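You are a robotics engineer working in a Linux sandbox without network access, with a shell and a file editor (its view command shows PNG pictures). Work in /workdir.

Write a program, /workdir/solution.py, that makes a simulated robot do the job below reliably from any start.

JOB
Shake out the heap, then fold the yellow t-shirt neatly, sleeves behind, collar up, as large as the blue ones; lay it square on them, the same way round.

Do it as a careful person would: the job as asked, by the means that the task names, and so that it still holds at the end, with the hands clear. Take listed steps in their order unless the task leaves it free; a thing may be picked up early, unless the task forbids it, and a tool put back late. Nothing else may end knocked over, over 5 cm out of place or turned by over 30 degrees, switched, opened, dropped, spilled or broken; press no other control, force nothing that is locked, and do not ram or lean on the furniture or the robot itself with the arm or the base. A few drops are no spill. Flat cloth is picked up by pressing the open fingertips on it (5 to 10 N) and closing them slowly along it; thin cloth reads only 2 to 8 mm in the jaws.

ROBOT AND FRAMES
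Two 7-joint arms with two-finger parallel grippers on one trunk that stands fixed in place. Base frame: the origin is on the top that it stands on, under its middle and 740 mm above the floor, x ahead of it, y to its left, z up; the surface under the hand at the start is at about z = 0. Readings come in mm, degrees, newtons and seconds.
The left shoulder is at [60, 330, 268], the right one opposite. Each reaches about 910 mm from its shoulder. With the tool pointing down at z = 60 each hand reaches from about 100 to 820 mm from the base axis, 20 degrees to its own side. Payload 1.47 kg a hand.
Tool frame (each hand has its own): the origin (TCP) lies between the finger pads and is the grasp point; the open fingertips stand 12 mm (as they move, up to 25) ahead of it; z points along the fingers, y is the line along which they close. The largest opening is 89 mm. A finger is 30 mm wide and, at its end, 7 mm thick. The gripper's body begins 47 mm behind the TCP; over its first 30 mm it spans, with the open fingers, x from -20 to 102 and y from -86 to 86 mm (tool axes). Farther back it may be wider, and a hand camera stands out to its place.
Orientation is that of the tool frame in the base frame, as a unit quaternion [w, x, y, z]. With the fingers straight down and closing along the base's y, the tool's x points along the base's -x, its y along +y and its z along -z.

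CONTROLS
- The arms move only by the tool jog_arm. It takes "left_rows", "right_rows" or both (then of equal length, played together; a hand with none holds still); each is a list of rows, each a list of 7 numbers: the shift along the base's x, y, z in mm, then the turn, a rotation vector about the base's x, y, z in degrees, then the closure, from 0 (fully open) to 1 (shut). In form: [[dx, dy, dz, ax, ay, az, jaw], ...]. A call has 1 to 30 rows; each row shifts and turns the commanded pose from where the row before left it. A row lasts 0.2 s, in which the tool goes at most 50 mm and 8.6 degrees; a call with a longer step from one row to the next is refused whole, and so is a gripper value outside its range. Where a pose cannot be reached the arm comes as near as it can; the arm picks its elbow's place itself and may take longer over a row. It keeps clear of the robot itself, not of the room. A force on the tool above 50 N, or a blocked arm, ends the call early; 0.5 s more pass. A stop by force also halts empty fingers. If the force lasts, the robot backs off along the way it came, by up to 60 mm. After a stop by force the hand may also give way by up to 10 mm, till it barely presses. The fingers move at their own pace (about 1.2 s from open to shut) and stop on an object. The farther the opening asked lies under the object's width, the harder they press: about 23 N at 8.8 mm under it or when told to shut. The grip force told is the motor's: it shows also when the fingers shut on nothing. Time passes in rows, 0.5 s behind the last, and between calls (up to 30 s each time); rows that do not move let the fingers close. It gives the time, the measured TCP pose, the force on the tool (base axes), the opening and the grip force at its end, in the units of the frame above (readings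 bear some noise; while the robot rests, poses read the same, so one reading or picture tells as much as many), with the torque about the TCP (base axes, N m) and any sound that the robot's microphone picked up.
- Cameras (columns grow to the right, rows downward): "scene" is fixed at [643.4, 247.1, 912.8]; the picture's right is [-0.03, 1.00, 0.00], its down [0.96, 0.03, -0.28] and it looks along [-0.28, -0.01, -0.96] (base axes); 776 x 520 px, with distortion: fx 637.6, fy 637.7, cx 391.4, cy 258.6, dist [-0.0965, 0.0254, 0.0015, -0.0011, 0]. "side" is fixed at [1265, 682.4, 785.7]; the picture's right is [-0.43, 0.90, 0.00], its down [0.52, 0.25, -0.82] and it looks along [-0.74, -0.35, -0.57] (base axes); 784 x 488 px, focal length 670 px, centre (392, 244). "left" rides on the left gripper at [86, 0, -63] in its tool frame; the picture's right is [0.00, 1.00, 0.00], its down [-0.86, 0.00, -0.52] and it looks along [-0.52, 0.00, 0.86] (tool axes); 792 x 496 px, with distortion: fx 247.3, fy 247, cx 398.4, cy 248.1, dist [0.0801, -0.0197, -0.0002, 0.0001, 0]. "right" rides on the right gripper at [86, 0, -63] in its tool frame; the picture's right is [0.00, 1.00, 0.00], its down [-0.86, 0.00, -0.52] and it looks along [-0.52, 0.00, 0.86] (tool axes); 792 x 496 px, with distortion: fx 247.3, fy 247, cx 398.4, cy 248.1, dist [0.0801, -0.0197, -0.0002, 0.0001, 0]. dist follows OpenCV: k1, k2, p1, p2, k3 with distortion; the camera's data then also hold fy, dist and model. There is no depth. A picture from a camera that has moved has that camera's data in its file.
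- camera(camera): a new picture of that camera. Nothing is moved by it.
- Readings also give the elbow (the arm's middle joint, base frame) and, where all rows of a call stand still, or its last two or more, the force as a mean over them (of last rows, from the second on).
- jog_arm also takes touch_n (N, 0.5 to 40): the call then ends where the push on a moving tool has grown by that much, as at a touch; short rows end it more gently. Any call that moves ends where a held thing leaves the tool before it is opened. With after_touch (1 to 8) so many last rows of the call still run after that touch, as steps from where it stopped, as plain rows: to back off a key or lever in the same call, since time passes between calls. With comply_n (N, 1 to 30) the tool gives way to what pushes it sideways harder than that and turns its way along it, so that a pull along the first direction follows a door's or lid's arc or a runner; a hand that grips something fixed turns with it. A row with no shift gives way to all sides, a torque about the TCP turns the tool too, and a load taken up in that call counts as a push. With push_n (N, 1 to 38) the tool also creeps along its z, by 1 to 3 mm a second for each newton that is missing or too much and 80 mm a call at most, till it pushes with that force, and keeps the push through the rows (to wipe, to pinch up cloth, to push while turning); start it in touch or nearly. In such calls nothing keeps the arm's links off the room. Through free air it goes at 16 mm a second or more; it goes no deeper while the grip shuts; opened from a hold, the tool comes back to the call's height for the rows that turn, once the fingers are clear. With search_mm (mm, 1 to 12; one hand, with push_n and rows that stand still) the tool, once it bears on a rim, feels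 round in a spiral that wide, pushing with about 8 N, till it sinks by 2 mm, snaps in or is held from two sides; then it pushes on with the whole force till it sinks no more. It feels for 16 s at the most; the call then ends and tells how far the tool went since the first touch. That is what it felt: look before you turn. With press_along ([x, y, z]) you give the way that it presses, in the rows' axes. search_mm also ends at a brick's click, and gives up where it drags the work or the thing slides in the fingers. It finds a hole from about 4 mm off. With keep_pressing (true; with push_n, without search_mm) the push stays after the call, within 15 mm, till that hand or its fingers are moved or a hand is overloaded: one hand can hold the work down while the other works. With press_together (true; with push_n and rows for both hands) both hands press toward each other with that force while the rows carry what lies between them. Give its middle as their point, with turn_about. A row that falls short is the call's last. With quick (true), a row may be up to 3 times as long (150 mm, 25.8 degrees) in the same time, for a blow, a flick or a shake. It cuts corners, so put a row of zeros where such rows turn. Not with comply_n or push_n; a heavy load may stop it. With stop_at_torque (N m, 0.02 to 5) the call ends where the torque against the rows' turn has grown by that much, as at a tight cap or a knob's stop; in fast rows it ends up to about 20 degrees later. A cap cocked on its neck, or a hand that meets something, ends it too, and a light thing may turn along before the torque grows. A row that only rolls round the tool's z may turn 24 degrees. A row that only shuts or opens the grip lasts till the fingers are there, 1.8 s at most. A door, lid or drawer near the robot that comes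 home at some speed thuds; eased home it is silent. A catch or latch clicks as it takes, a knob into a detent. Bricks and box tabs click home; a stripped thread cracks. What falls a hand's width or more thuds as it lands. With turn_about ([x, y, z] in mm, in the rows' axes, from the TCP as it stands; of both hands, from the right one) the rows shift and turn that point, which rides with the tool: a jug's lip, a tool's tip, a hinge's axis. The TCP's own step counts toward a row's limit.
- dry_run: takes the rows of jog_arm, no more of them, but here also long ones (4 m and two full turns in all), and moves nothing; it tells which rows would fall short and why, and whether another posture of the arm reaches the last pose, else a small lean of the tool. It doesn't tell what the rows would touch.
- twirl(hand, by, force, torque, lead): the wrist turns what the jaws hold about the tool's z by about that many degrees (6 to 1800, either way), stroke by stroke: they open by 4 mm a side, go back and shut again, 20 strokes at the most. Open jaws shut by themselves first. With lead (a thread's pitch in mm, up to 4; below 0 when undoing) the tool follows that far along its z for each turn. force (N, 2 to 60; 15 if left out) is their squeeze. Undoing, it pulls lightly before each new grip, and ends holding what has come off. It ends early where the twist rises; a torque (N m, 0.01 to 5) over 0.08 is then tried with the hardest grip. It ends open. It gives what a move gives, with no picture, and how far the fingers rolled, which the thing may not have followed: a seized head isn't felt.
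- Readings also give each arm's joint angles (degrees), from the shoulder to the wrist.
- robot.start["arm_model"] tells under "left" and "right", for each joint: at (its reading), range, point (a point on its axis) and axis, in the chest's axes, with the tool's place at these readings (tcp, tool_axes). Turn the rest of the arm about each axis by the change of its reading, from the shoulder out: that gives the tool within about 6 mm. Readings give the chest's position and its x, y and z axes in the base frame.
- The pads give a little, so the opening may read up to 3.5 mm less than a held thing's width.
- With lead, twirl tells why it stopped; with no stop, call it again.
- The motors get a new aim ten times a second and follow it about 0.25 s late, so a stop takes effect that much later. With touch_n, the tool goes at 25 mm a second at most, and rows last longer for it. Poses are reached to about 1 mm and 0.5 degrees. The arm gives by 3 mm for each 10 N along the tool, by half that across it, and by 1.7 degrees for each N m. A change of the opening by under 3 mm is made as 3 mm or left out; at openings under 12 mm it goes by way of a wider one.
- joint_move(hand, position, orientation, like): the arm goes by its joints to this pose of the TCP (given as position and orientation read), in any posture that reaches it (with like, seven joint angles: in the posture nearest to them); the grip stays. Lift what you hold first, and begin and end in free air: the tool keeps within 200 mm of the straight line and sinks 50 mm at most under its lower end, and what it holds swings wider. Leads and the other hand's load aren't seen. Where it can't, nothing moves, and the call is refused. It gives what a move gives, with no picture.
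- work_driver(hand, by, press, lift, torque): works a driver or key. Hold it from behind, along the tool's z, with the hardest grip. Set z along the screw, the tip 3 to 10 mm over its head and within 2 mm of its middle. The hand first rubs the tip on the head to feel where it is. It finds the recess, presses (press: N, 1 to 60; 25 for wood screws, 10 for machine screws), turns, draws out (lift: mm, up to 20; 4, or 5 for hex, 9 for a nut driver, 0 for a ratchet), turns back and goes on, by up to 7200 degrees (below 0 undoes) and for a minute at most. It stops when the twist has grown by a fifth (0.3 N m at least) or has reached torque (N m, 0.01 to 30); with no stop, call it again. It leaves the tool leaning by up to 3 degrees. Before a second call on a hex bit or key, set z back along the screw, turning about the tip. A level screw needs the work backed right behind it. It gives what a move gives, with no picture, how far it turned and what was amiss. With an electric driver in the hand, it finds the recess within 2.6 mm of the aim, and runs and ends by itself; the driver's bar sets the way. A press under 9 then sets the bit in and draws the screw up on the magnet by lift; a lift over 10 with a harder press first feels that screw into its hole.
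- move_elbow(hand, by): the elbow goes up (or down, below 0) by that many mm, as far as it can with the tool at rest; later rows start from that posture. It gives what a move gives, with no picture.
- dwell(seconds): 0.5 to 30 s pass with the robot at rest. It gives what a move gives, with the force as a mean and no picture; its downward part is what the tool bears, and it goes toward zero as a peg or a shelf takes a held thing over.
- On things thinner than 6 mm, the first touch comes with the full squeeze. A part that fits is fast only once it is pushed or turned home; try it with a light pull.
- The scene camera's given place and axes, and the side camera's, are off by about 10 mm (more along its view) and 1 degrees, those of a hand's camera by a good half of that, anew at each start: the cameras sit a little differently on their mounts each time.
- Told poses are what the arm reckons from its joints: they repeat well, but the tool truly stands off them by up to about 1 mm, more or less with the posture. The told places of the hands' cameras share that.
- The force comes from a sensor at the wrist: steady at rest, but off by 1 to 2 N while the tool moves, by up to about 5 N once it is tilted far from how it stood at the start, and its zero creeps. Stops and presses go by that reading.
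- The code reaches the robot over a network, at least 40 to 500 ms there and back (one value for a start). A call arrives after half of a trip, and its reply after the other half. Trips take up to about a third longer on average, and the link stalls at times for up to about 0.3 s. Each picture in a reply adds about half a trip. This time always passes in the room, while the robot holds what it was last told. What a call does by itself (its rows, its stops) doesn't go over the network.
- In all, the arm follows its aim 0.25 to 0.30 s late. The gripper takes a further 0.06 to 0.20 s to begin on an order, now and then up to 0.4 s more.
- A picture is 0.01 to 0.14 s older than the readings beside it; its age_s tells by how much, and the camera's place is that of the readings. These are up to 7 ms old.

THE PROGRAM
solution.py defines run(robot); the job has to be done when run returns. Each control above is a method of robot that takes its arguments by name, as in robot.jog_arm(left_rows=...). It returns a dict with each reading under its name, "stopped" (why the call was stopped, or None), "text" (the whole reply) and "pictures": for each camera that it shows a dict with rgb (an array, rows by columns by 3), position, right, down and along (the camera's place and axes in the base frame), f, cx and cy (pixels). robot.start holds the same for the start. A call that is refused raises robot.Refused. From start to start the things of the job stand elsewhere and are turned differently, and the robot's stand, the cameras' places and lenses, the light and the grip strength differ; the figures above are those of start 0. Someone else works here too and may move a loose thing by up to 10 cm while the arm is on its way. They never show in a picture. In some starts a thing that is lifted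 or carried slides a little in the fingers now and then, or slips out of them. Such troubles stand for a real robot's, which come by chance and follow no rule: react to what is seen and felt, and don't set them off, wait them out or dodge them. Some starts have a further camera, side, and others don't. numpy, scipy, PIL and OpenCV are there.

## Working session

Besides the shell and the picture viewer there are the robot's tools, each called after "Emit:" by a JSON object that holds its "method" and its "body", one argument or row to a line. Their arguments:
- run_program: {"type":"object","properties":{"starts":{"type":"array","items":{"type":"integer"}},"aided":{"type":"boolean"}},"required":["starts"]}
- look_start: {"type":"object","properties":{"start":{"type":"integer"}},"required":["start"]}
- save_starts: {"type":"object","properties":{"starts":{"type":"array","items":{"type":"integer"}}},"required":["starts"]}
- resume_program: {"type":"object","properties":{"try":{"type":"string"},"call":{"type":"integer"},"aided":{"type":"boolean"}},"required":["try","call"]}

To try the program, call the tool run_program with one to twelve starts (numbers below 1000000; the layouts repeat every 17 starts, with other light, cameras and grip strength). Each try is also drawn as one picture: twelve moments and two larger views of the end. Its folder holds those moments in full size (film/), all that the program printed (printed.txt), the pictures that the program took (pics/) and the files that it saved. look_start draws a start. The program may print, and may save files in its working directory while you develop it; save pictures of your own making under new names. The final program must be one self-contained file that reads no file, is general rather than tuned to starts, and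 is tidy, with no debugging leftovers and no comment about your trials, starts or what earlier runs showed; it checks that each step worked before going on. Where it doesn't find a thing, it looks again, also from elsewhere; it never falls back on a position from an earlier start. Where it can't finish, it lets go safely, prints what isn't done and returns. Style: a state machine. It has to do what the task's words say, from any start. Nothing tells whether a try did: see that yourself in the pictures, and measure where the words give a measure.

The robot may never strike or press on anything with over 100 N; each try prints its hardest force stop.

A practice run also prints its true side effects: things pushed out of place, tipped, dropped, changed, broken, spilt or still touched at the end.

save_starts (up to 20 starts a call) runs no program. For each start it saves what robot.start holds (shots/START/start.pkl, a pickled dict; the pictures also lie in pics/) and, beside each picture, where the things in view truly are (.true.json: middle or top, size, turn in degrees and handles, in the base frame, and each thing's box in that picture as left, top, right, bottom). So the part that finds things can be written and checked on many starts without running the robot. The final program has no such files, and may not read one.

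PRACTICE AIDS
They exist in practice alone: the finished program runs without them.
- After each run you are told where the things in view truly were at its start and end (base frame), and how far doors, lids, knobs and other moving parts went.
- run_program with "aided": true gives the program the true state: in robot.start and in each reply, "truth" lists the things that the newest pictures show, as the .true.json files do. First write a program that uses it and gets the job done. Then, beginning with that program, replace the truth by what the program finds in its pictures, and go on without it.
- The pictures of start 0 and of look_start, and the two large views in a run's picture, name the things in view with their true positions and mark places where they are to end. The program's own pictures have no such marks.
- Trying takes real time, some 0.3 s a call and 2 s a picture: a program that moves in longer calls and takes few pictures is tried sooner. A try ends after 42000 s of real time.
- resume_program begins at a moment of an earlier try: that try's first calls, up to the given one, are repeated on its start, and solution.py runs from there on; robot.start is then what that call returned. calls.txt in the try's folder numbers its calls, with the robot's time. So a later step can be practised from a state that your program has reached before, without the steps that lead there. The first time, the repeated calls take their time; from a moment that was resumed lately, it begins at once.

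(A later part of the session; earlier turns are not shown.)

View /workdir/runs/019_start3/film.png

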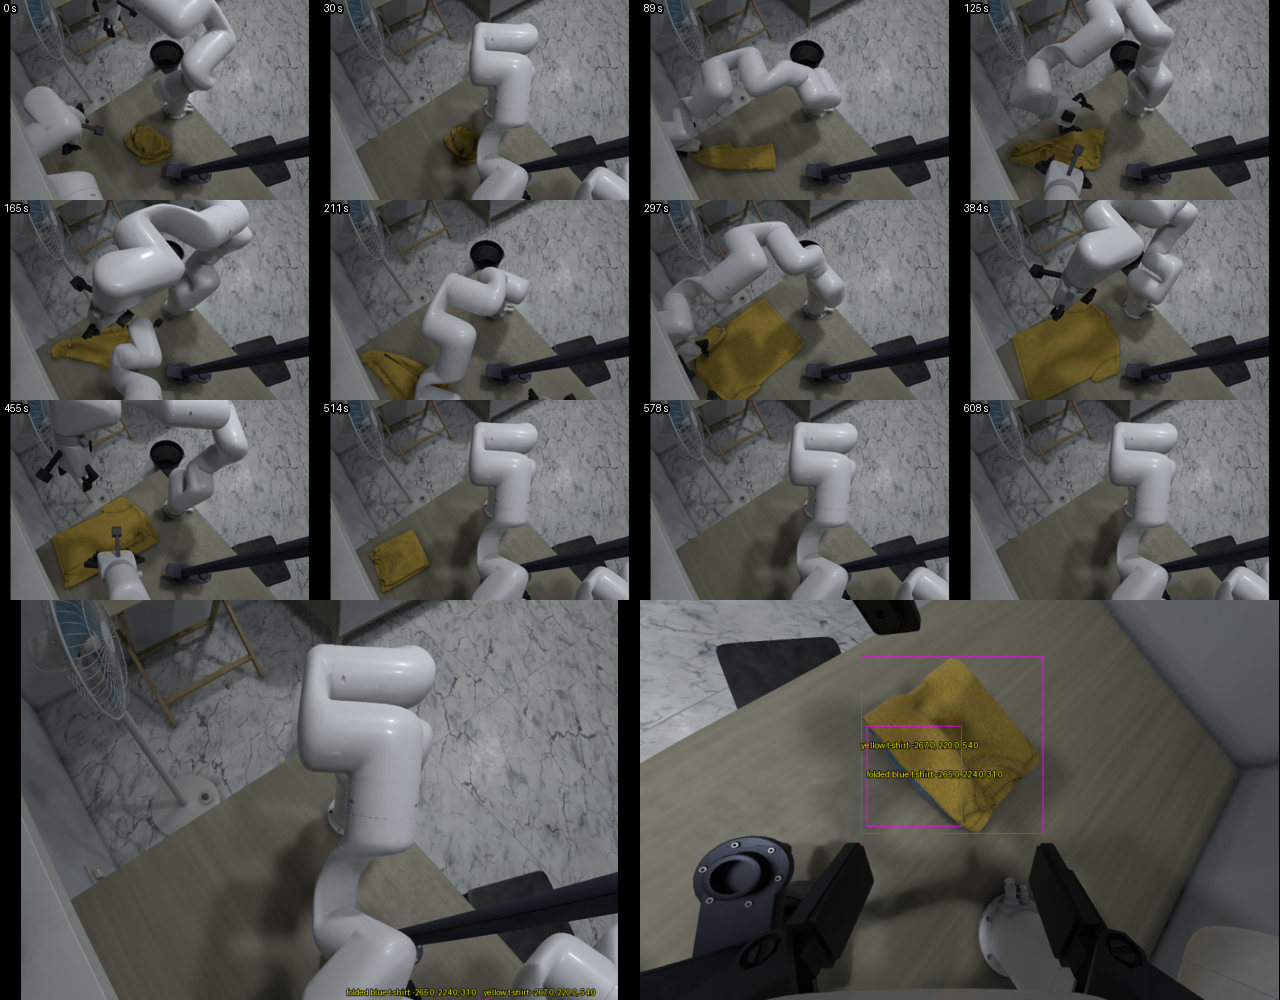

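```bash
cd /workdir; for s in 2 8 9; do echo "=== $s"; dev/pr.sh 019_start$s 300 | grep -v "AIM [lr]\|^seeing\|^shaking\|^checking\|^folding\|^bringing\|^room\|^clock\|^finding" | sed 's/ open 0 flat 0 face 0 \[\] None//; s/ 0s$//' ; done
```

```text
=== 2
  PILE [-220.3   93.6    0. ] 46.9 [206.  226.1] BLUE [-211.0, 99.0, 31.0] 50.0
  SEE 1 area 32540 TRUE open 0.18 top 131.0 cross 8 clock 147
  REHEARSE [595, 5] 216 folding -2.5 33s
  HOLD one sure 0.04  spot [640, -122] 180 side 1 keep 0 lift 1 strain 0.1 cost 1 r[362, -165, 8]>[625, -122, 9] lean 9 1s
  PINCH r w5.0 z6
  SEE 2 area 65004 TRUE open 0.36 top 43.0 cross -35 clock 711
  HOLD HH sure 0.40  spot [296, 127] 276 side -1 keep 0 lift 1 strain 1.6 cost 6 l[643, -141, 10]>[454, 128, 10] lean 14 r[425, -167, 7]>[141, 95, 14] lean 6 3s
  PINCH l w4.0 z6 r w7.3 z6
  STRETCH span 215
  SEE 3 area 106356 TRUE open 0.57 top 39.0 cross 83 clock 1235
  HOLD HS sure 0.47  spot [277, 20] 312 side -1 keep 0 lift 1 strain 1.5 cost 22 l[193, 107, 10]>[458, 163, 14] lean 16 r[143, -179, 12]>[116, -145, 15] lean 22 5s
  PINCH l w5.3 z8 r w2.6 z10
  STRETCH span 326 1s
  FACE contrast 0.025 [ 0. 24.] cross 125 call 90 frame [ 225.3 -222.1] 31.5
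  SEE 4 area 156200 open 1 flat 0 face 1 [ 1.9 -0.3  0.3  1.2  0.8] ([225, -222], 32) TRUE open 0.86 top 32.0 cross 125 clock 1875
  HOLD HH sure 1.00  spot [296, 127] 276 side -1 keep -1 lift 1 strain 1.2 cost 9 l[173, -89, 4]>[454, 128, 10] lean 6 r[365, -324, 5]>[141, 95, 14] lean 9 7s
  PINCH l w3.6 z2 r w3.3 z3
  STRETCH span 320
  FACE contrast 0.024 [-24.  20.] cross 134 call 115 frame [301.7 141.7] 275.8
  SEE 5 area 156004 open 1 flat 0 face 1 [1.1 0.3 1.5 0.2 0.8] ([302, 142], 276) TRUE open 0.84 top 39.0 cross 134 clock 2371
  HOLD HH sure 1.00 straight spot [596, -38] 216 side 1 keep 1 lift 1 strain 1.9 cost 19 l[147, 112, 6]>[497, 73, 9] lean 13 r[459, 142, 7]>[671, -166, 14] lean 16 8s
  PINCH l w4.0 z4 r w4.3 z5
  FACE contrast 0.005 [ 24. -10.] cross 133 call 140 frame [612.6 -22.3] 215.8
  SEE 6 area 160416 open 1 flat 0 face 1 [0.7 0.2 1.4 0.3 0.5] ([613, -22], 216) TRUE open 0.86 top 38.0 cross 133 clock 2714
  HOLD AA sure 0.61  spot [531, 67] 228 side 1 keep 0 lift 1 strain 1.1 cost 23 l[202, -162, 8]>[409, 156, 15] lean 9 r[341, -368, 12]>[632, -44, 13] lean 22 5s
  PINCH l w5.0 z5 r w2.6 z9
  GO_ON key 4 strain 1.9 (planned 1.0) dq {'l': [27, -7, -18, -2, 18, -3, -22], 'r': [-2, 0, 1, 0, 1, 0, -1]} {'l': [147, -23, -48, 144, 26, -37, 25], 'r': [-12, -49, -2, 121, 3, 99, 34]}
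  STRETCH span 303
  SEE 7 area 155084 open 0 flat 0 face 0 [2.3 0.1 0.9 0.6 0.8] ([252, -238], 48) TRUE open 0.83 top 37.0 cross -112 clock 3182
  HOLD AS sure 0.75  spot [510, 46] 228 side 1 keep 0 lift 1 strain 0.4 cost 12 l[342, 160, 9]>[359, 162, 9] lean 11 r[629, -39, 9]>[641, -93, 14] lean 10 3s
  PINCH l w24.1 z4 r w3.6 z4
  STRETCH span 355
  SEE 8 area 159044 open 0 flat 0 face 0 [2.7 0.1 0.7 0.3 0.6] ([227, -231], 41) TRUE open 0.83 top 30.0 cross -125 clock 3665
  HOLD HS sure 0.89  spot [531, 25] 228 side 1 keep 0 lift 1 strain 0.9 cost 7 l[143, -102, 8]>[350, 168, 10] lean 7 r[612, -182, 7]>[692, -140, 10] lean 6 5s
  PINCH l w3.6 z4 r w4.0 z4
  STRETCH span 491
  SEE 9 area 119236 TRUE open 0.65 top 26.0 cross -33 clock 4234
  HOLD SS sure 0.90  spot [531, 25] 228 side 1 keep 0 lift 1 strain 0.6 cost 6 l[248, -128, 8]>[350, 168, 10] lean 7 r[719, -121, 9]>[692, -140, 13] lean 11 5s
  PINCH l w3.6 z5 r w4.0 z3
  STRETCH span 482
  SEE 10 area 131048 open 0 flat 0 face 0 [6.5 0.1 0.2 0.2 2.2] ([317, -240], 51) TRUE open 0.71 top 29.0 cross -73 clock 4721
  HOLD HH sure 0.98  spot [575, -17] 216 side 1 keep 0 lift 1 strain 0.4 cost 8 l[207, -132, 8]>[470, 102, 15] lean 7 r[463, -317, 8]>[655, -153, 11] lean 9 9s
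  PINCH l w3.6 z3 r w5.3 z4
  STRETCH span 304
  FACE contrast 0.038 [-24.  22.] cross 129 call 247 frame [586.1  -7.7] 218.1
REFUSED joint_move it found no way there; nothing moved
REFUSED joint_move it found no way there; nothing moved
REFUSED joint_move it found no way there; nothing moved
REFUSED joint_move it found no way there; nothing moved
REFUSED joint_move it found no way there; nothing moved
REFUSED joint_move it found no way there; nothing moved
REFUSED joint_move it found no way there; nothing moved
REFUSED joint_move it found no way there; nothing moved
REFUSED joint_move it found no way there; nothing moved
  TROUBLE Trouble('the left hand did not get where it was sent')
  FACE contrast 0.028 [-18.  20.] cross 129 call 267 frame [588.2  -9.8] 217.9
REFUSED joint_move it found no way there; nothing moved
REFUSED joint_move it found no way there; nothing moved
REFUSED joint_move it found no way there; nothing moved
REFUSED joint_move it found no way there; nothing moved
  SEE 11 area 170704 open 1 flat 1 face 1 [ 0.7  0.8  1.   0.2 -0. ] ([588, -10], 218) TRUE open 0.92 top 26.0 cross 129 clock 5469
  REHEARSE [588, -10] 217 folding -2.1 9s
  FOLDS {1: 105} FOLD_SIDE [588, -10] 217.9 TRUE open 0.92 top 26.0 cross 129
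  TAKE 10 keys strain 0.9 cost 4 l[158, -41, 6]>[320, -248, 11] lean 10 r[492, 110, 8]>[549, 37, 14] lean 18
REFUSED joint_move it found no way there; nothing moved
REFUSED joint_move it found no way there; nothing moved
  PINCH l w5.3 z3 r w2.6 z5
  FOLDS {1: 99, -1: 112} FOLD_SIDE [588, -8] 218.3 TRUE open 0.7 top 27.0 cross 83
    profile 1 105 105 104 105 104 102 101 101 99 99 98 98 98 99 99 98 98 99
  TAKE 10 keys strain 0.0 cost 3 l[670, -136, 7]>[622, -76, 13] lean 15 r[395, -406, 6]>[297, -282, 29] lean 10
  PINCH l w3.6 z6 r w4.0 z4
  FOLDS {1: 98, -1: 108} FOLD_HALF [585, -4] 219.1 TRUE open 0.55 top 48.0 cross 46
    profile 1 99 99 98 100 100 99 99 100 99 98 98 98 97 99 99 98 98 99
    profile -1 101 106 109 110 111 112 111 111 111 110 110 109 108 106 107 107 107 105
  TAKE 10 keys strain 0.1 cost 2 l[184, -223, 9]>[526, 46, 25] lean 10 r[293, -355, 13]>[625, -80, 26] lean 28
  PINCH l w3.3 z5 r w3.6 z11
  PACKET at [645.2 390.3] turn -5.2 size [216.  229.5] want [211.  237.1] misfit 658 {'size': 0.4, 'sticking out': 0.32, 'corners': 0.26, 'collar': 0.4} own [516.3 -66.4] 41.4 pile [-220.7   93.3] 46.6 clock 6334
    TRUE {'centre': [514.0, -74.0, 13.0], 'size': None, 'yaw': None, 'top_z': 41.0, 'neck': [594.0, 7.0, 8.0], 'corners': [[670.0, -67.0, 2.0], [546.0, 91.0, 2.0], [364.0, -59.0, 22.0], [504.0, -222.0, 15.0]]} BLUE [-211.0, 99.0, 31.0] 50.0
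  TAKE 14 keys strain 0.3 cost 6 l[539, 67, 11]>[-155, 270, 23] lean 10 r[645, -70, 9]>[-54, 159, 19] lean 7
  PINCH l w5.3 z8 r w3.6 z8
  LENIENT the folded shirt is not neat: size
  PACKET at [ 8.8 68.6] turn -9.1 size [275.5 205.3] want [211.  237.1] misfit 73 {'size': 3.4, 'sticking out': 0.56, 'corners': 1.14, 'collar': 0.59} own [-166.1  138.3] 38.0 pile [-219.1   94. ] 47.2 clock 6925
    TRUE {'centre': [-172.0, 154.0, 47.0], 'size': None, 'yaw': None, 'top_z': 85.0, 'neck': [-100.0, 220.0, 5.0], 'corners': [[-31.0, 146.0, 2.0], [-147.0, 299.0, 6.0], [-317.0, 180.0, 63.0], [-182.0, 10.0, 56.0]]} BLUE [-211.0, 99.0, 31.0] 50.0
  TAKE 6 keys strain 5.0 cost 7 l[-296, 179, 37]>[-338, 114, 56] lean 6 r[-172, 26, 54]>[-208, -1, 60] lean 18
  GO_ON key 0 strain 6.4 (planned 5.0) dq {'l': [-17, 0, 17, 0, 1, 0, -1], 'r': [-6, 0, 6, 0, -1, 0, 1]} {'l': [146, -2, 14, 129, -5, 65, -113], 'r': [161, 9, -25, 116, -22, 75, -22]}
  PINCH l w7.6 z49 r w5.9 z52
  REHEARSE [595, 5] 216 folding -2.5 9s
  LENIENT the folded shirt is not neat: size
  PACKET at [-6.3 44.7] turn -2.8 size [263.8 231.4] want [211.  237.1] misfit 48 {'size': 2.78, 'sticking out': 1.28, 'corners': 1.17, 'collar': 0.81} own [-208.6  109.2] 49.3 pile [-231.1   70. ] 52.2 clock 7423
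    TRUE {'centre': [-222.0, 112.0, 50.0], 'size': None, 'yaw': None, 'top_z': 77.0, 'neck': [-155.0, 198.0, 27.0], 'corners': [[-220.0, -30.0, 56.0], [-72.0, 116.0, 23.0], [-204.0, 268.0, 6.0], [-351.0, 130.0, 52.0]]} BLUE [-225.0, 73.0, 31.0] 56.0
  TAKE 6 keys strain 0.1 cost 2 l[-337, 113, 42]>[-342, 70, 61] lean 7 r[-210, -10, 53]>[-228, -32, 60] lean 14
  PINCH l w20.8 z48 r w5.9 z51
  LENIENT the folded shirt is not neat: size
  PACKET at [-19.5  17.1] turn 2.0 size [244.1 229.6] want [211.  237.1] misfit 40 {'size': 1.74, 'sticking out': 1.0, 'corners': 0.91, 'collar': 0.44} own [-236.7   79.4] 56.0 pile [-231.    54.1] 54.0 clock 7832
    TRUE {'centre': [-242.0, 76.0, 52.0], 'size': None, 'yaw': None, 'top_z': 76.0, 'neck': [-183.0, 173.0, 43.0], 'corners': [[-231.0, -61.0, 57.0], [-77.0, 107.0, 39.0], [-227.0, 236.0, 20.0], [-369.0, 92.0, 51.0]]} BLUE [-230.0, 54.0, 31.0] 60.0
Not done: the yellow shirt does not lie folded on the pile. Stopped while bringing the folded shirt onto the pile: the arms cannot bring the folded shirt to the pile from there.
=== 8
  PILE [264.9  40.8   0. ] 152.4 [202.7 222.8] BLUE [265.0, 39.0, 31.0] 155.0
  SEE 1 area 33228 TRUE open 0.18 top 130.0 cross 8 clock 108
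  REHEARSE FAILED the arms cannot bring the folded shirt to the pile from there 23s
  REHEARSE FAILED the arms cannot bring the folded shirt to the pile from there 22s
  REHEARSE FAILED the arms cannot bring the folded shirt to the pile from there 13s
  REHEARSE FAILED the arms cannot bring the folded shirt to the pile from there 14s
  REHEARSE FAILED the arms cannot bring the folded shirt to the pile from there 34s
  REHEARSE FAILED the arms cannot fold the shirt in half where it lies 3s
  REHEARSE FAILED the arms cannot bring the folded shirt to the pile from there 15s
  REHEARSE FAILED the arms cannot bring the folded shirt to the pile from there 14s
  REHEARSE FAILED the arms cannot bring the folded shirt to the pile from there 21s
  REHEARSE FAILED the arms cannot bring the folded shirt to the pile from there 8s
  REHEARSE FAILED the arms cannot fold the shirt in half where it lies 3s
  REHEARSE FAILED the arms cannot bring the folded shirt to the pile from there 18s
  HOLD one sure 0.12  spot [404, 259] 48 side 1 keep 0 lift 1 strain 0.1 cost 6 l[568, 481, 8]>[414, 270, 11] lean 7 2s
  PINCH l w6.2 z7
  SEE 2 area 48064 TRUE open 0.27 top 51.0 cross 1 clock 920
  HOLD SS sure 0.29  spot [316, 469] 336 side -1 keep 0 lift 1 strain 0.1 cost 3 l[665, 532, 7]>[423, 673, 10] lean 6 r[365, 269, 6]>[236, 253, 12] lean 6 2s
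  PINCH l w5.1 z4 r w7.4 z10
  STRETCH span 437
  SEE 3 area 98732 TRUE open 0.54 top 47.0 cross 112 clock 1469
  HOLD HS sure 0.90  spot [357, 513] 336 side -1 keep 0 lift 1 strain 0.3 cost 5 l[582, 411, 10]>[465, 717, 13] lean 13 r[396, 167, 7]>[278, 296, 12] lean 6 19s
  PINCH l w3.9 z6 r w5.5 z4
  GO_ON key 5 strain 0.7 (planned 4.7) dq {'l': [11, -7, -4, 11, -8, 2, 9], 'r': [2, 13, -2, -18, -4, 4, 8]} {'l': [18, 35, -34, 72, -46, 28, -104], 'r': [44, 32, -11, 68, 24, 28, -28]}
  STRETCH span 353
  SEE 4 area 155484 open 0 flat 0 face 0 [2.6 0.1 0.6 0.2 0.8] ([566, 683], 259) TRUE open 0.85 top 38.0 cross -115 clock 2090
  HOLD HS sure 0.93  spot [357, 513] 336 side -1 keep 0 lift 1 strain 0.2 cost 3 l[417, 690, 7]>[465, 717, 10] lean 7 r[273, 378, 11]>[278, 296, 12] lean 17 4s
  PINCH l w3.9 z4 r w4.7 z8
  GO_ON key 5 strain 1.3 (planned 0.1) dq {'l': [5, -9, 0, 15, -1, -6, 1], 'r': [1, 10, 0, -15, -1, 5, 3]} {'l': [-12, 30, -2, 72, 30, 25, 10], 'r': [45, 31, -11, 68, 4, 30, -16]}
  STRETCH span 374
  FACE contrast 0.084 [-8. -4.] cross -151 call 100 frame [567.8 670.6] 260.6
  SEE 5 area 164912 open 1 flat 1 face -1 [0.5 0.2 0.5 0.1 0.3] ([568, 671], 261) TRUE open 0.9 top 27.0 cross -151 clock 2560
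  HOLD HS sure 0.90  spot [357, 513] 336 side -1 keep 0 lift 1 strain 0.1 cost 2 l[422, 681, 7]>[465, 717, 10] lean 6 r[286, 353, 8]>[278, 296, 11] lean 9 3s
  PINCH l w5.9 z2 r w5.9 z5
  GO_ON key 5 strain 0.1 (planned 0.1) dq {'l': [3, -11, 1, 18, 1, -8, 1], 'r': [1, 13, 0, -19, -2, 7, 5]} {'l': [-21, 30, 11, 73, 29, 25, 8], 'r': [43, 34, -9, 64, 10, 33, -26]}
  STRETCH span 358
  FACE contrast 0.085 [-2.  6.] cross -150 call 124 frame [568.7 662.3] 261.2
  SEE 6 area 171484 open 1 flat 1 face -1 [ 0.6  0.4  0.3  0.2 -0.1] ([569, 662], 261) TRUE open 0.93 top 24.0 cross -150 clock 3068
  HOLD AA sure 0.87  spot [316, 469] 336 side -1 keep 0 lift 1 strain 2.5 cost 14 l[372, 281, 10]>[390, 600, 9] lean 15 r[639, 227, 13]>[268, 326, 10] lean 28 5s
  PINCH l w5.1 z9 r w4.3 z8
  STRETCH span 264
  FACE contrast 0.094 [6. 4.] cross -136 call 147 frame [701.3 320.3] 160.0
  SEE 7 area 154740 open 1 flat 1 face -1 [0.5 0.4 1.1 0.3 0.8] ([701, 320], 160) TRUE open 0.82 top 37.0 cross -136 clock 3637
  HOLD HH sure 1.00  spot [399, 556] 312 side -1 keep -1 lift 1 strain 0.2 cost 3 l[746, 460, 7]>[526, 650, 10] lean 14 r[640, 185, 7]>[292, 439, 15] lean 15 5s
  PINCH l w3.5 z5 r w3.1 z5
  STRETCH span 314
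  FACE contrast 0.008 [0. 2.] cross 136 call 183 frame [391.1 567.8] 311.3
  SEE 8 area 172032 open 1 flat 1 face 1 [ 0.7  0.8  0.9  0.1 -0.1] ([391, 568], 311) TRUE open 0.93 top 28.0 cross 136 clock 4127
  REHEARSE FAILED the arms cannot bring the folded shirt to the pile from there 23s
Not done: the yellow shirt does not lie folded on the pile. Stopped while seeing how the yellow shirt lies: the arms cannot bring the folded shirt to the pile from there.
=== 9
  PILE [-170.3  116.2    0. ] 59.4 [205.9 224.9] BLUE [-164.0, 121.0, 31.0] 61.0
  SEE 1 area 32768 TRUE open 0.17 top 129.0 cross 8 clock 183
  REHEARSE [607, -88] 204 folding -3.0 10s
  HOLD one sure 0.08  spot [482, 41] 252 side 1 keep 0 lift 1 strain 0.0 cost 1 r[381, -338, 9]>[477, 27, 10] lean 11 1s
  PINCH r w5.3 z7
  SEE 2 area 62904 TRUE open 0.36 top 39.0 cross -33 clock 696
  HOLD HH sure 0.25  spot [607, -88] 204 side 1 keep 0 lift 1 strain 1.8 cost 17 l[502, 26, 8]>[529, 49, 11] lean 8 r[472, -185, 7]>[657, -238, 10] lean 7 5s
  PINCH l w5.5 z6 r w5.3 z4
  STRETCH span 230
  SEE 3 area 76260 TRUE open 0.43 top 55.0 cross -41 clock 1197
  HOLD HS sure 0.75  spot [178, -335] 24 side -1 keep 0 lift 1 strain 0.4 cost 13 l[638, -181, 17]>[98, -119, 10] lean 45 r[212, -404, 12]>[285, -540, 10] lean 22 9s
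  PINCH l w4.4 z12 r w3.5 z11
  STRETCH span 491
  SEE 4 area 112160 TRUE open 0.63 top 38.0 cross -40 clock 1974
  HOLD AA sure 0.77  spot [566, -3] 216 side 1 keep 0 lift 1 strain 1.4 cost 12 l[178, -81, 6]>[465, 110, 10] lean 6 r[413, -162, 8]>[642, -133, 13] lean 9 5s
  PINCH l w3.5 z2 r w3.5 z5
  GO_ON key 4 strain 1.1 (planned 2.3) dq {'l': [-1, -1, -3, 0, -17, 1, 15], 'r': [3, -1, -1, 0, -1, 0, 1]} {'l': [45, -36, 37, 148, -5, -12, 24], 'r': [-5, -54, -19, 121, 8, 109, 46]}
  STRETCH span 250
  FACE contrast 0.046 [ 2. 24.] cross 139 call 112 frame [ 229.7 -250.3] 35.2
  SEE 5 area 156960 open 1 flat 0 face 1 [1.  0.2 1.3 0.2 0.7] ([230, -250], 35) TRUE open 0.85 top 34.0 cross 139 clock 2478
  HOLD swap sure 1.00 straight spot [354, 43] 252 side 1 keep -1 lift 1 strain 1.8 cost 8 l[155, -118, 4]>[210, 75, 15] lean 6 r[329, -378, 9]>[490, -16, 10] lean 22 13s
  PINCH l w2.9 z1 r w2.4 z7
  SEE 6 area 110108 TRUE open 0.59 top 44.0 cross -49 clock 2887
  HOLD HH sure 1.00 straight spot [607, -88] 204 side 1 keep 1 lift 1 strain 0.7 cost 17 l[493, -25, 4]>[534, 38, 10] lean 7 r[205, 87, 4]>[652, -227, 9] lean 6 6s
  PINCH l w3.5 z4 r w2.9 z2
  STRETCH span 322
  FACE contrast 0.024 [ 16. -20.] cross 133 call 161 frame [608.2 -74.4] 201.3
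  SEE 7 area 159112 open 1 flat 1 face 1 [0.8 0.2 1.2 0.3 0.6] ([608, -74], 201) TRUE open 0.86 top 38.0 cross 133 clock 3502
  REHEARSE [608, -74] 201 folding -3.0 10s
  FOLDS {1: 105} FOLD_SIDE [608, -74] 201.3 TRUE open 0.86 top 38.0 cross 133
  TAKE 10 keys strain 0.4 cost 2 l[199, -31, 5]>[257, -182, 13] lean 7 r[530, 62, 3]>[565, -27, 13] lean 6
  PINCH l w4.0 z3 r w3.5 z2
  FOLDS {1: 102, -1: 109} FOLD_SIDE [617, -80] 200.6 TRUE open 0.69 top 36.0 cross 101
    profile 1 102 98 103 105 106 104 105 105 106 104 103 101 100 100 98 97 92 89
  TAKE 10 keys strain 0.0 cost 3 l[658, -234, 11]>[624, -144, 16] lean 30 r[324, -387, 9]>[273, -251, 31] lean 22
  PINCH l w3.3 z9 r w3.5 z8
  FOLDS {1: 102, -1: 109} FOLD_SIDE [616, -69] 202.2 TRUE open 0.52 top 37.0 cross 64
    profile 1 99 96 99 102 103 103 104 104 105 105 105 104 103 103 102 101 95 94
    profile -1 110 113 110 104 103 98 99 98 99 99 98 97 95 95 94 95 94 90
  TAKE 10 keys strain 0.0 cost 0 r[630, -178, 4]>[622, -159, 15] lean 6
  PINCH r w4.0 z2
  FOLDS {1: 103, -1: 97} FOLD_HALF [615, -70] 202.5 TRUE open 0.51 top 37.0 cross 55
    profile 1 98 95 98 102 103 104 104 105 106 105 106 105 104 104 103 100 95 94
    profile -1 102 104 100 103 98 98 99 98 99 98 97 97 94 95 93 93 93 89
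  TAKE 10 keys strain 0.5 cost 4 l[177, -165, 8]>[570, -14, 27] lean 7 r[226, -308, 14]>[629, -142, 28] lean 31
  PINCH l w3.3 z5 r w3.5 z12
  PACKET at [712.8 172.8] turn -37.8 size [216.8 224.3] want [210.9 235.9] misfit 762 {'size': 0.61, 'sticking out': 0.48, 'corners': 0.44, 'collar': 0.44} own [ 528.9 -103.9] 21.1 pile [-170.7  116.4] 58.9 clock 4772
    TRUE {'centre': [523.0, -113.0, 16.0], 'size': None, 'yaw': None, 'top_z': 46.0, 'neck': [621.0, -65.0, 7.0], 'corners': [[675.0, -168.0, 3.0], [585.0, 23.0, 7.0], [390.0, -57.0, 17.0], [471.0, -245.0, 11.0]]} BLUE [-164.0, 121.0, 31.0] 61.0
  TAKE 14 keys strain 7.3 cost 34 l[581, 5, 12]>[-192, 218, 65] lean 15 r[649, -160, 9]>[-58, 141, 62] lean 6
  GO_ON key 0 strain 7.7 (planned 7.3) dq {'l': [-1, 0, 1, 0, -1, 0, 1], 'r': [1, 0, -2, 0, 1, 0, -1]} {'l': [27, 20, 5, 112, 0, 29, -165], 'r': [4, 35, 11, 84, 5, 64, 129]}
  PINCH l w5.3 z10 r w2.9 z3
  TROUBLE Trouble('the left hand did not get where it was sent')
REFUSED joint_move it found no way there; nothing moved
REFUSED joint_move it found no way there; nothing moved
  LENIENT the folded shirt is not neat: size
  PACKET at [ 143.8 -140.7] turn -30.9 size [188.3 181.5] want [210.9 235.9] misfit 166 {'size': 2.86, 'sticking out': 1.72, 'corners': 0.41, 'collar': 0.48} own [-120.4  -78.6] 28.1 pile [-171.   116.1] 58.9 clock 7735
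    TRUE {'centre': [-127.0, -80.0, 30.0], 'size': None, 'yaw': None, 'top_z': 94.0, 'neck': [-144.0, -105.0, 61.0], 'corners': [[7.0, -148.0, 17.0], [-95.0, 12.0, 43.0], [-245.0, -53.0, 8.0], [-159.0, -186.0, 10.0]]} BLUE [-164.0, 121.0, 31.0] 61.0
Not done: the yellow shirt does not lie folded on the pile. Stopped while bringing the folded shirt onto the pile: the arms cannot bring the folded shirt to the pile from there.
```

```bash
cd /workdir; for s in 5; do echo "=== $s"; dev/pr.sh 019_start$s 300 | grep -v "AIM [lr]\|^seeing\|^shaking\|^checking\|^folding\|^bringing\|^room\|^clock\|^finding" | sed 's/ open 0 flat 0 face 0 \[\] None//; s/ 0s$//' | head -75; done; cat dev/sheet.py
```

```text
=== 5
  PILE [-238.3  169.4    0. ] 17.7 [196.3 214.2] BLUE [-237.0, 176.0, 31.0] 20.0
  SEE 1 area 33672 TRUE open 0.18 top 129.0 cross 8 clock 99
  REHEARSE [569, 23] 216 folding -6.4 37s
  HOLD one sure 0.05  spot [613, -18] 192 side 1 keep 0 lift 1 strain 0.1 cost 1 r[292, -128, 10]>[599, -21, 10] lean 15 2s
  PINCH r w3.6 z8
  SEE 2 area 62924 TRUE open 0.35 top 44.0 cross -35 clock 611
  HOLD one sure 0.46  spot [613, -18] 192 side 1 keep 0 lift 1 strain 0.0 cost 4 r[196, -84, 12]>[599, -21, 10] lean 22 2s
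  PINCH r w6.0 z10
  SEE 3 area 75808 TRUE open 0.42 top 38.0 cross 38 clock 917
  HOLD HS sure 0.65  spot [461, 83] 240 side 1 keep 0 lift 1 strain 1.2 cost 9 l[487, 59, 7]>[255, 185, 13] lean 6 r[296, -250, 12]>[653, -45, 14] lean 22 4s
  PINCH l w4.8 z3 r w4.4 z9
  STRETCH span 493
  SEE 4 area 131792 open 0 flat 0 face 0 [7.8 0.7 0.1 4.3 2.1] ([366, 253], 280) TRUE open 0.72 top 35.0 cross -23 clock 1451
  HOLD AA sure 0.95  spot [526, 64] 228 side 1 keep 0 lift 1 strain 0.9 cost 10 l[580, -120, 8]>[404, 153, 8] lean 8 r[313, -177, 8]>[627, -48, 13] lean 8 6s
  PINCH l w3.2 z3 r w7.7 z5
  STRETCH span 273
  FACE contrast 0.013 [-10. -20.] cross 140 call 99 frame [ 238.5 -245.3] 47.0
  SEE 5 area 162532 open 1 flat 0 face 1 [0.5 0.6 1.2 0.6 0.4] ([239, -245], 47) TRUE open 0.87 top 29.0 cross 140 clock 1948
  HOLD swap sure 1.00  spot [357, 15] 252 side 1 keep -1 lift 1 strain 0.5 cost 14 l[153, -135, 4]>[203, 50, 14] lean 6 r[358, -354, 8]>[503, -48, 10] lean 18 11s
  PINCH l w3.2 z3 r w3.6 z5
  STRETCH span 316
  SEE 6 area 111720 TRUE open 0.6 top 49.0 cross -56 clock 2447
  HOLD HH sure 1.00 straight spot [548, 43] 216 side 1 keep 1 lift 1 strain 4.6 cost 23 l[493, -29, 9]>[450, 152, 13] lean 22 r[200, 70, 3]>[621, -84, 10] lean 6 7s
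  GO_ON key 0 strain 5.5 (planned 4.6) dq {'l': [1, 0, -1, 0, 1, 0, 0], 'r': [-6, 0, 6, 0, 0, 0, 0]} {'l': [12, 16, 30, 120, -22, 34, -160], 'r': [71, 3, 1, 129, -4, 54, 58]}
  PINCH l w3.2 z7 r w2.4 z2
  GO_ON key 4 strain 3.1 (planned 5.5) dq {'l': [-13, -8, 9, -2, 30, 6, -22], 'r': [3, 0, 1, 0, 0, 1, 3]} {'l': [44, -62, 40, 143, 43, 25, 19], 'r': [97, -79, 2, 113, -29, 139, -26]}
  STRETCH span 320
  FACE contrast 0.029 [-22.  12.] cross 140 call 159 frame [562.   42.2] 215.6
  SEE 7 area 163412 open 1 flat 1 face 1 [0.6 0.8 0.9 0.5 0.4] ([562, 42], 216) TRUE open 0.88 top 24.0 cross 140 clock 3020
  REHEARSE [562, 42] 215 folding -9.3 10s
  FOLDS {1: 101} FOLD_SIDE [562, 42] 215.6 TRUE open 0.88 top 24.0 cross 140
  TAKE 10 keys strain 0.4 cost 3 l[155, -4, 7]>[267, -161, 13] lean 15 r[457, 173, 6]>[533, 67, 12] lean 12
  PINCH l w3.6 z6 r w3.6 z5
  FOLDS {1: 93, -1: 108} FOLD_SIDE [557, 49] 217.9 TRUE open 0.67 top 30.0 cross 65
    profile 1 79 80 85 89 90 90 91 92 94 95 93 93 94 94 94 95 95 94
  TAKE 10 keys strain 0.0 cost 2 l[630, -88, 6]>[578, -21, 13] lean 12 r[403, -323, 6]>[295, -184, 30] lean 10
  PINCH l w2.4 z4 r w4.1 z5
  FOLDS {1: 93, -1: 97} FOLD_HALF [564, 48] 216.6 TRUE open 0.49 top 42.0 cross 40
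    profile 1 86 89 91 93 94 93 95 95 94 95 94 93 93 93 93 94 93 91
    profile -1 100 96 94 98 100 100 100 100 99 96 96 96 96 97 98 98 96 94
  TAKE 10 keys strain 0.5 cost 10 l[165, -155, 15]>[512, 93, 32] lean 34 r[248, -277, 14]>[597, -13, 29] lean 30
  GO_ON key 0 strain 0.8 (planned 0.5) dq {'l': [-15, 0, 15, 0, 0, 0, 0], 'r': [0, 0, 0, 0, 0, 0, 0]} {'l': [113, 0, -33, 140, 135, 9, -161], 'r': [0, -9, -7, 146, 16, 84, -9]}
  PINCH l w4.1 z12 r w3.6 z11
  PACKET at [397.8 648.1] turn 16.2 size [210.7 228.1] want [201.3 225.2] misfit 674 {'size': 0.49, 'sticking out': 0.37, 'corners': 0.36, 'collar': 0.49} own [500.9 -11.9] 33.9 pile [-237.6  169.6] 17.7 clock 3943
    TRUE {'centre': [488.0, -11.0, 16.0], 'size': None, 'yaw': None, 'top_z': 46.0, 'neck': [588.0, 50.0, 14.0], 'corners': [[635.0, -25.0, 3.0], [550.0, 138.0, 11.0], [350.0, 3.0, 18.0], [462.0, -145.0, 15.0]]} BLUE [-237.0, 176.0, 31.0] 20.0
  TAKE 14 keys strain 3.8 cost 28 l[544, 112, 15]>[-93, 286, 26] lean 27 r[624, -33, 10]>[-64, 147, 21] lean 9
  PINCH l w7.1 z12 r w7.1 z9
  LENIENT the folded shirt is not neat: sticking out
  PACKET at [-8.8 78.1] turn 4.8 size [238.6 206.7] want [201.3 225.2] misfit 78 {'size': 1.97, 'sticking out': 2.67, 'corners': 1.08, 'collar': 1.04} own [-165.9  202.3] 22.9 pile [-237.3  169.7] 18.1 clock 4556
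    TRUE {'centre': [-166.0, 194.0, 49.0], 'size': None, 'yaw': None, 'top_z': 83.0, 'neck': [-60.0, 219.0, 12.0], 'corners': [[-45.0, 139.0, 23.0], [-71.0, 308.0, 3.0], [-279.0, 263.0, 73.0], [-228.0, 72.0, 48.0]]} BLUE [-237.0, 176.0, 31.0] 20.0
  TAKE 6 keys strain 0.2 cost 1 l[-328, 281, 17]>[-377, 254, 31] lean 6 r[-230, 80, 52]>[-303, 68, 61] lean 11
  AIM FAILED the shirt does not lie as it was seen
  TROUBLE Trouble('the shirt does not lie as it was seen')
  LENIENT the folded shirt is not neat: sticking out
  PACKET at [-10.4  77.9] turn 5.0 size [240.3 206.8] want [201.3 225.2] misfit 79 {'size': 2.05, 'sticking out': 2.66, 'corners': 1.13, 'collar': 1.04} own [-166.2  203.5] 23.0 pile [-237.1  169.7] 17.9 clock 4632
    TRUE {'centre': [-166.0, 194.0, 49.0], 'size': None, 'yaw': None, 'top_z': 83.0, 'neck': [-60.0, 219.0, 12.0], 'corners': [[-45.0, 139.0, 23.0], [-71.0, 308.0, 3.0], [-279.0, 263.0, 73.0], [-228.0, 72.0, 48.0]]} BLUE [-237.0, 176.0, 31.0] 20.0
  TAKE 6 keys strain 0.2 cost 1 l[-329, 282, 17]>[-377, 254, 31] lean 6 r[-230, 81, 52]>[-304, 68, 61] lean 12
  AIM FAILED the shirt does not lie as it was seen
  TROUBLE Trouble('the shirt does not lie as it was seen')
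  LENIENT the folded shirt is not neat: sticking out
  PACKET at [-10.   77.8] turn 5.1 size [239.3 207.1] want [201.3 225.2] misfit 79 {'size': 2.0, 'sticking out': 2.66, 'corners': 1.11, 'collar': 1.04} own [-166.2  203.1] 23.0 pile [-237.1  169.7] 17.9 clock 4704
    TRUE {'centre': [-166.0, 194.0, 49.0], 'size': None, 'yaw': None, 'top_z': 83.0, 'neck': [-60.0, 219.0, 12.0], 'corners': [[-45.0, 139.0, 23.0], [-71.0, 308.0, 3.0], [-279.0, 263.0, 73.0], [-228.0, 72.0, 48.0]]} BLUE [-237.0, 176.0, 31.0] 20.0
  TAKE 6 keys strain 0.2 cost 1 l[-328, 282, 17]>[-377, 255, 31] lean 7 r[-230, 81, 52]>[-303, 68, 61] lean 12
  AIM FAILED the shirt does not lie as it was seen
  TROUBLE Trouble('the shirt does not lie as it was seen')
  LENIENT the folded shirt is not neat: sticking out
  PACKET at [-9.6 78. ] turn 4.9 size [239.1 207.5] want [201.3 225.2] misfit 79 {'size': 1.99, 'sticking out': 2.67, 'corners': 1.1, 'collar': 0.96} own [-166.4  202.8] 22.8 pile [-237.7  169.8] 17.8 clock 4773
    TRUE {'centre': [-166.0, 194.0, 49.0], 'size': None, 'yaw': None, 'top_z': 83.0, 'neck': [-60.0, 219.0, 12.0], 'corners': [[-45.0, 139.0, 23.0], [-71.0, 308.0, 3.0], [-279.0, 263.0, 73.0], [-228.0, 72.0, 48.0]]} BLUE [-237.0, 176.0, 31.0] 20.0
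  TAKE 6 keys strain 0.2 cost 1 l[-329, 282, 17]>[-378, 255, 31] lean 7 r[-230, 81, 52]>[-304, 69, 60] lean 12
  AIM FAILED the shirt does not lie as it was seen
  TROUBLE Trouble('the shirt does not lie as it was seen')
  LENIENT the folded shirt is not neat: sticking out
  PACKET at [-9.8 77.6] turn 4.9 size [239.5 206.9] want [201.3 225.2] misfit 78 {'size': 2.01, 'sticking out': 2.68, 'corners': 1.11, 'collar': 1.04} own [-166.2  203. ] 23.0 pile [-236.9  169.6] 18.1 clock 4848
    TRUE {'centre': [-166.0, 194.0, 49.0], 'size': None, 'yaw': None, 'top_z': 83.0, 'neck': [-60.0, 219.0, 12.0], 'corners': [[-45.0, 139.0, 23.0], [-71.0, 308.0, 3.0], [-279.0, 263.0, 73.0], [-228.0, 72.0, 48.0]]} BLUE [-237.0, 176.0, 31.0] 20.0
  TAKE 6 keys strain 0.1 cost 1 l[-329, 282, 17]>[-377, 255, 31] lean 7 r[-229, 81, 52]>[-302, 69, 60] lean 12
import sys,glob,cv2,numpy as np
def sheet(files,cols=6,size=300,out='/tmp/m.jpg'):
    ims=[cv2.resize(cv2.imread(f),(size,size),interpolation=cv2.INTER_AREA) for f in files]
    while len(ims)%cols: ims.append(ims[0]*0)
    cv2.imwrite(out,np.vstack([np.hstack(ims[i:i+cols]) for i in range(0,len(ims),cols)]))
if __name__=='__main__':
    sheet([f for p in sys.argv[3:] for f in sorted(glob.glob(p))],int(sys.argv[1]),int(sys.argv[2]))
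```

```bash
cd /workdir; ls runs/019_start0 | head -40; python dev/sheet.py 6 320 'runs/019_start0/c*.jpg'
```

```text
c01.jpg
c02.jpg
c03.jpg
c04.jpg
c05.jpg
c06.jpg
c07.jpg
c08.jpg
c09.jpg
c10.jpg
c11.jpg
c12.jpg
c13.jpg
c14.jpg
c15.jpg
c16.jpg
c17.jpg
c18.jpg
c19.jpg
c20.jpg
calls.txt
face.pkl
film
film.png
log.pkl
pics
printed.txt
seen.pkl
solution.py
```

View /tmp/m.jpg

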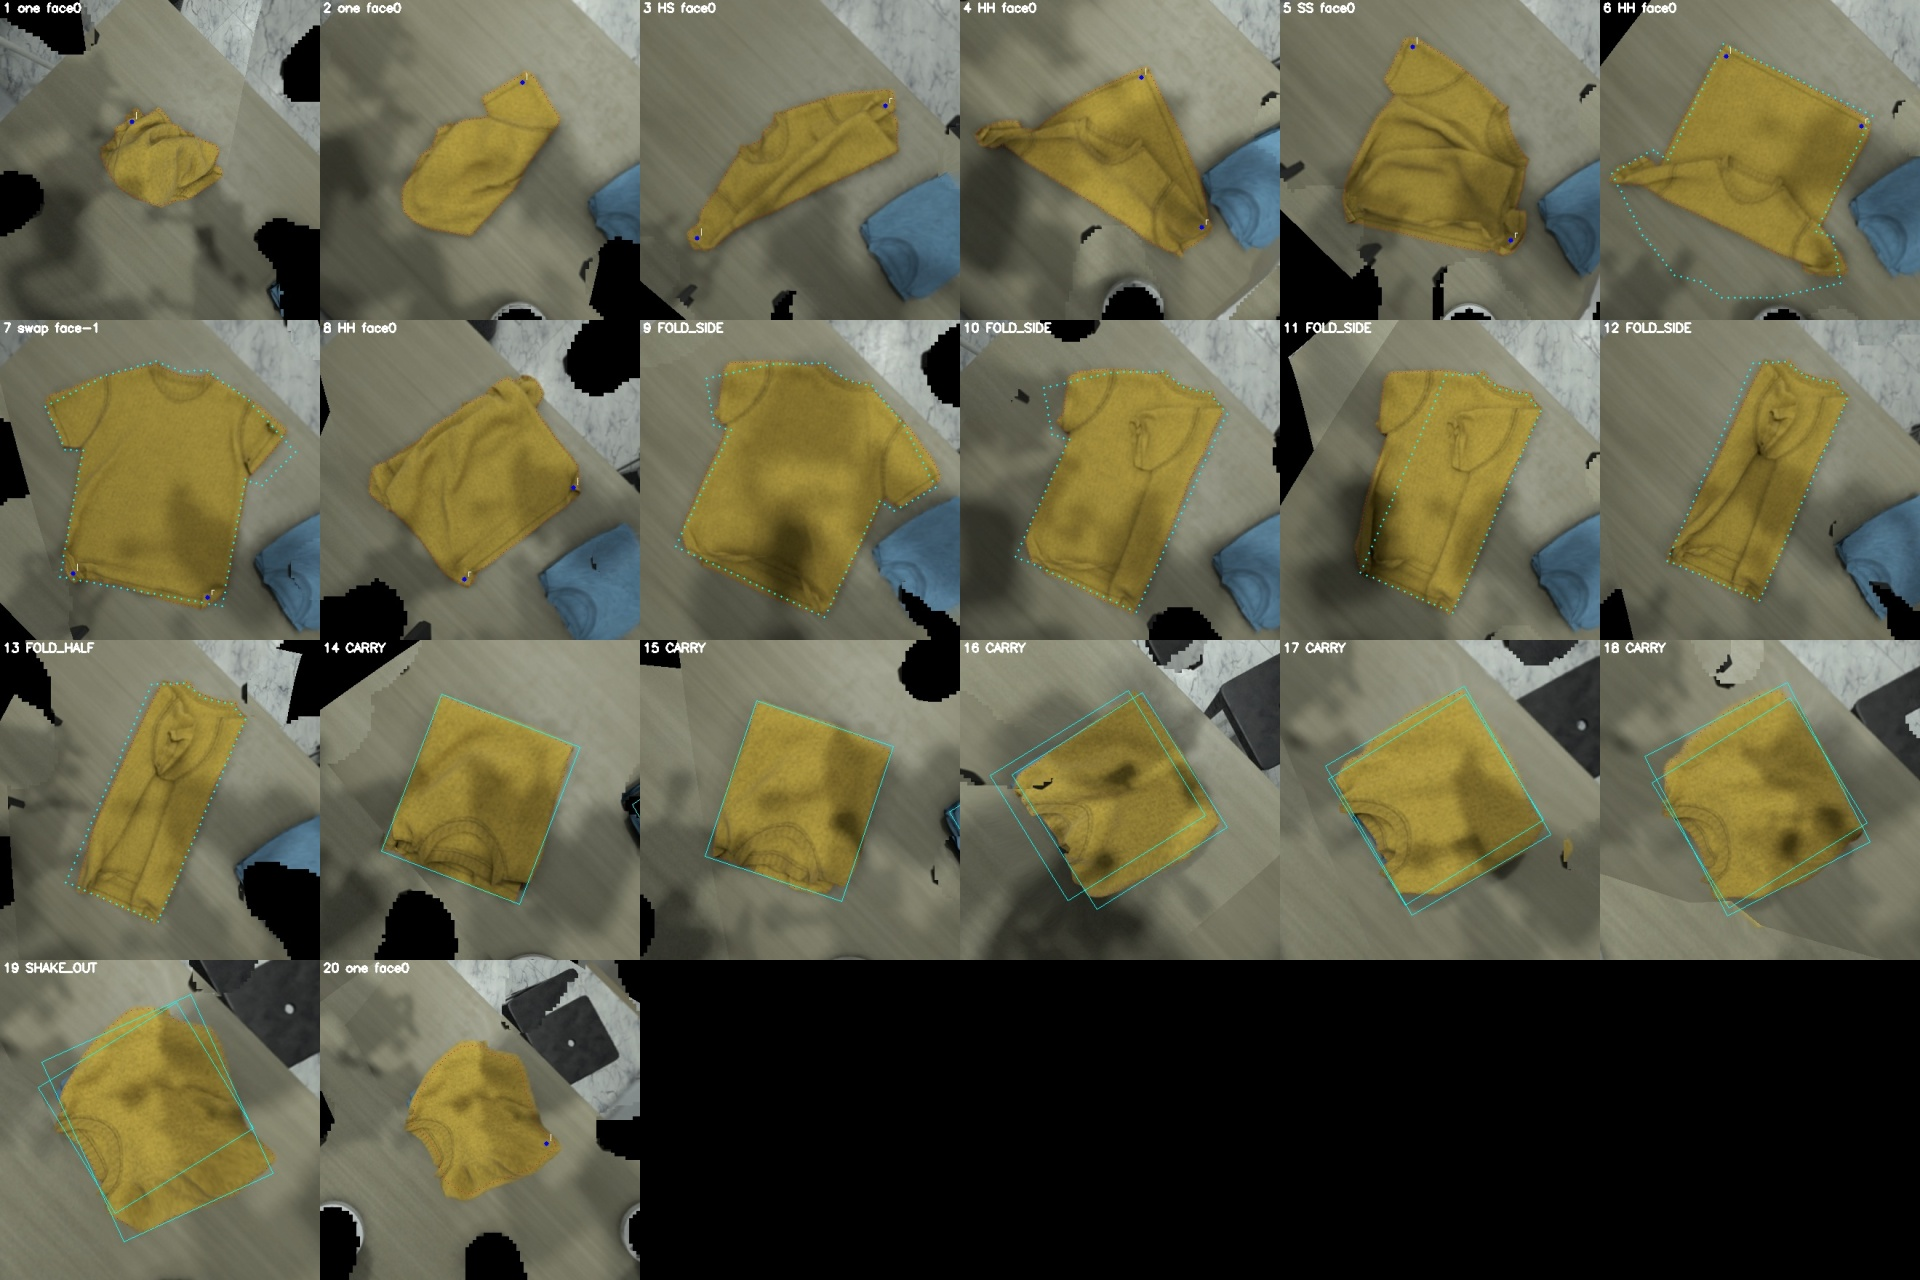

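```bash
cd /workdir; python - <<'E'
import sys,glob; sys.path.insert(0,'dev')
from sheet import sheet
import re
fs=[]
for s in (3,2,5,9):
    t=open(f'runs/019_start{s}/printed.txt').read(); c=sorted(glob.glob(f'runs/019_start{s}/c*.jpg'))
    import pickle
    tags=[]
    with open(f'runs/019_start{s}/seen.pkl','rb') as f:
        while True:
            try: tags.append(pickle.load(f)[0])
            except EOFError: break
    i=tags.index('FOLD_HALF'); part=c[i-1:i+5]; part+=[part[-1]]*(6-len(part)); fs+=part
sheet(fs,6,320)
E
```

```text
(no output)
```

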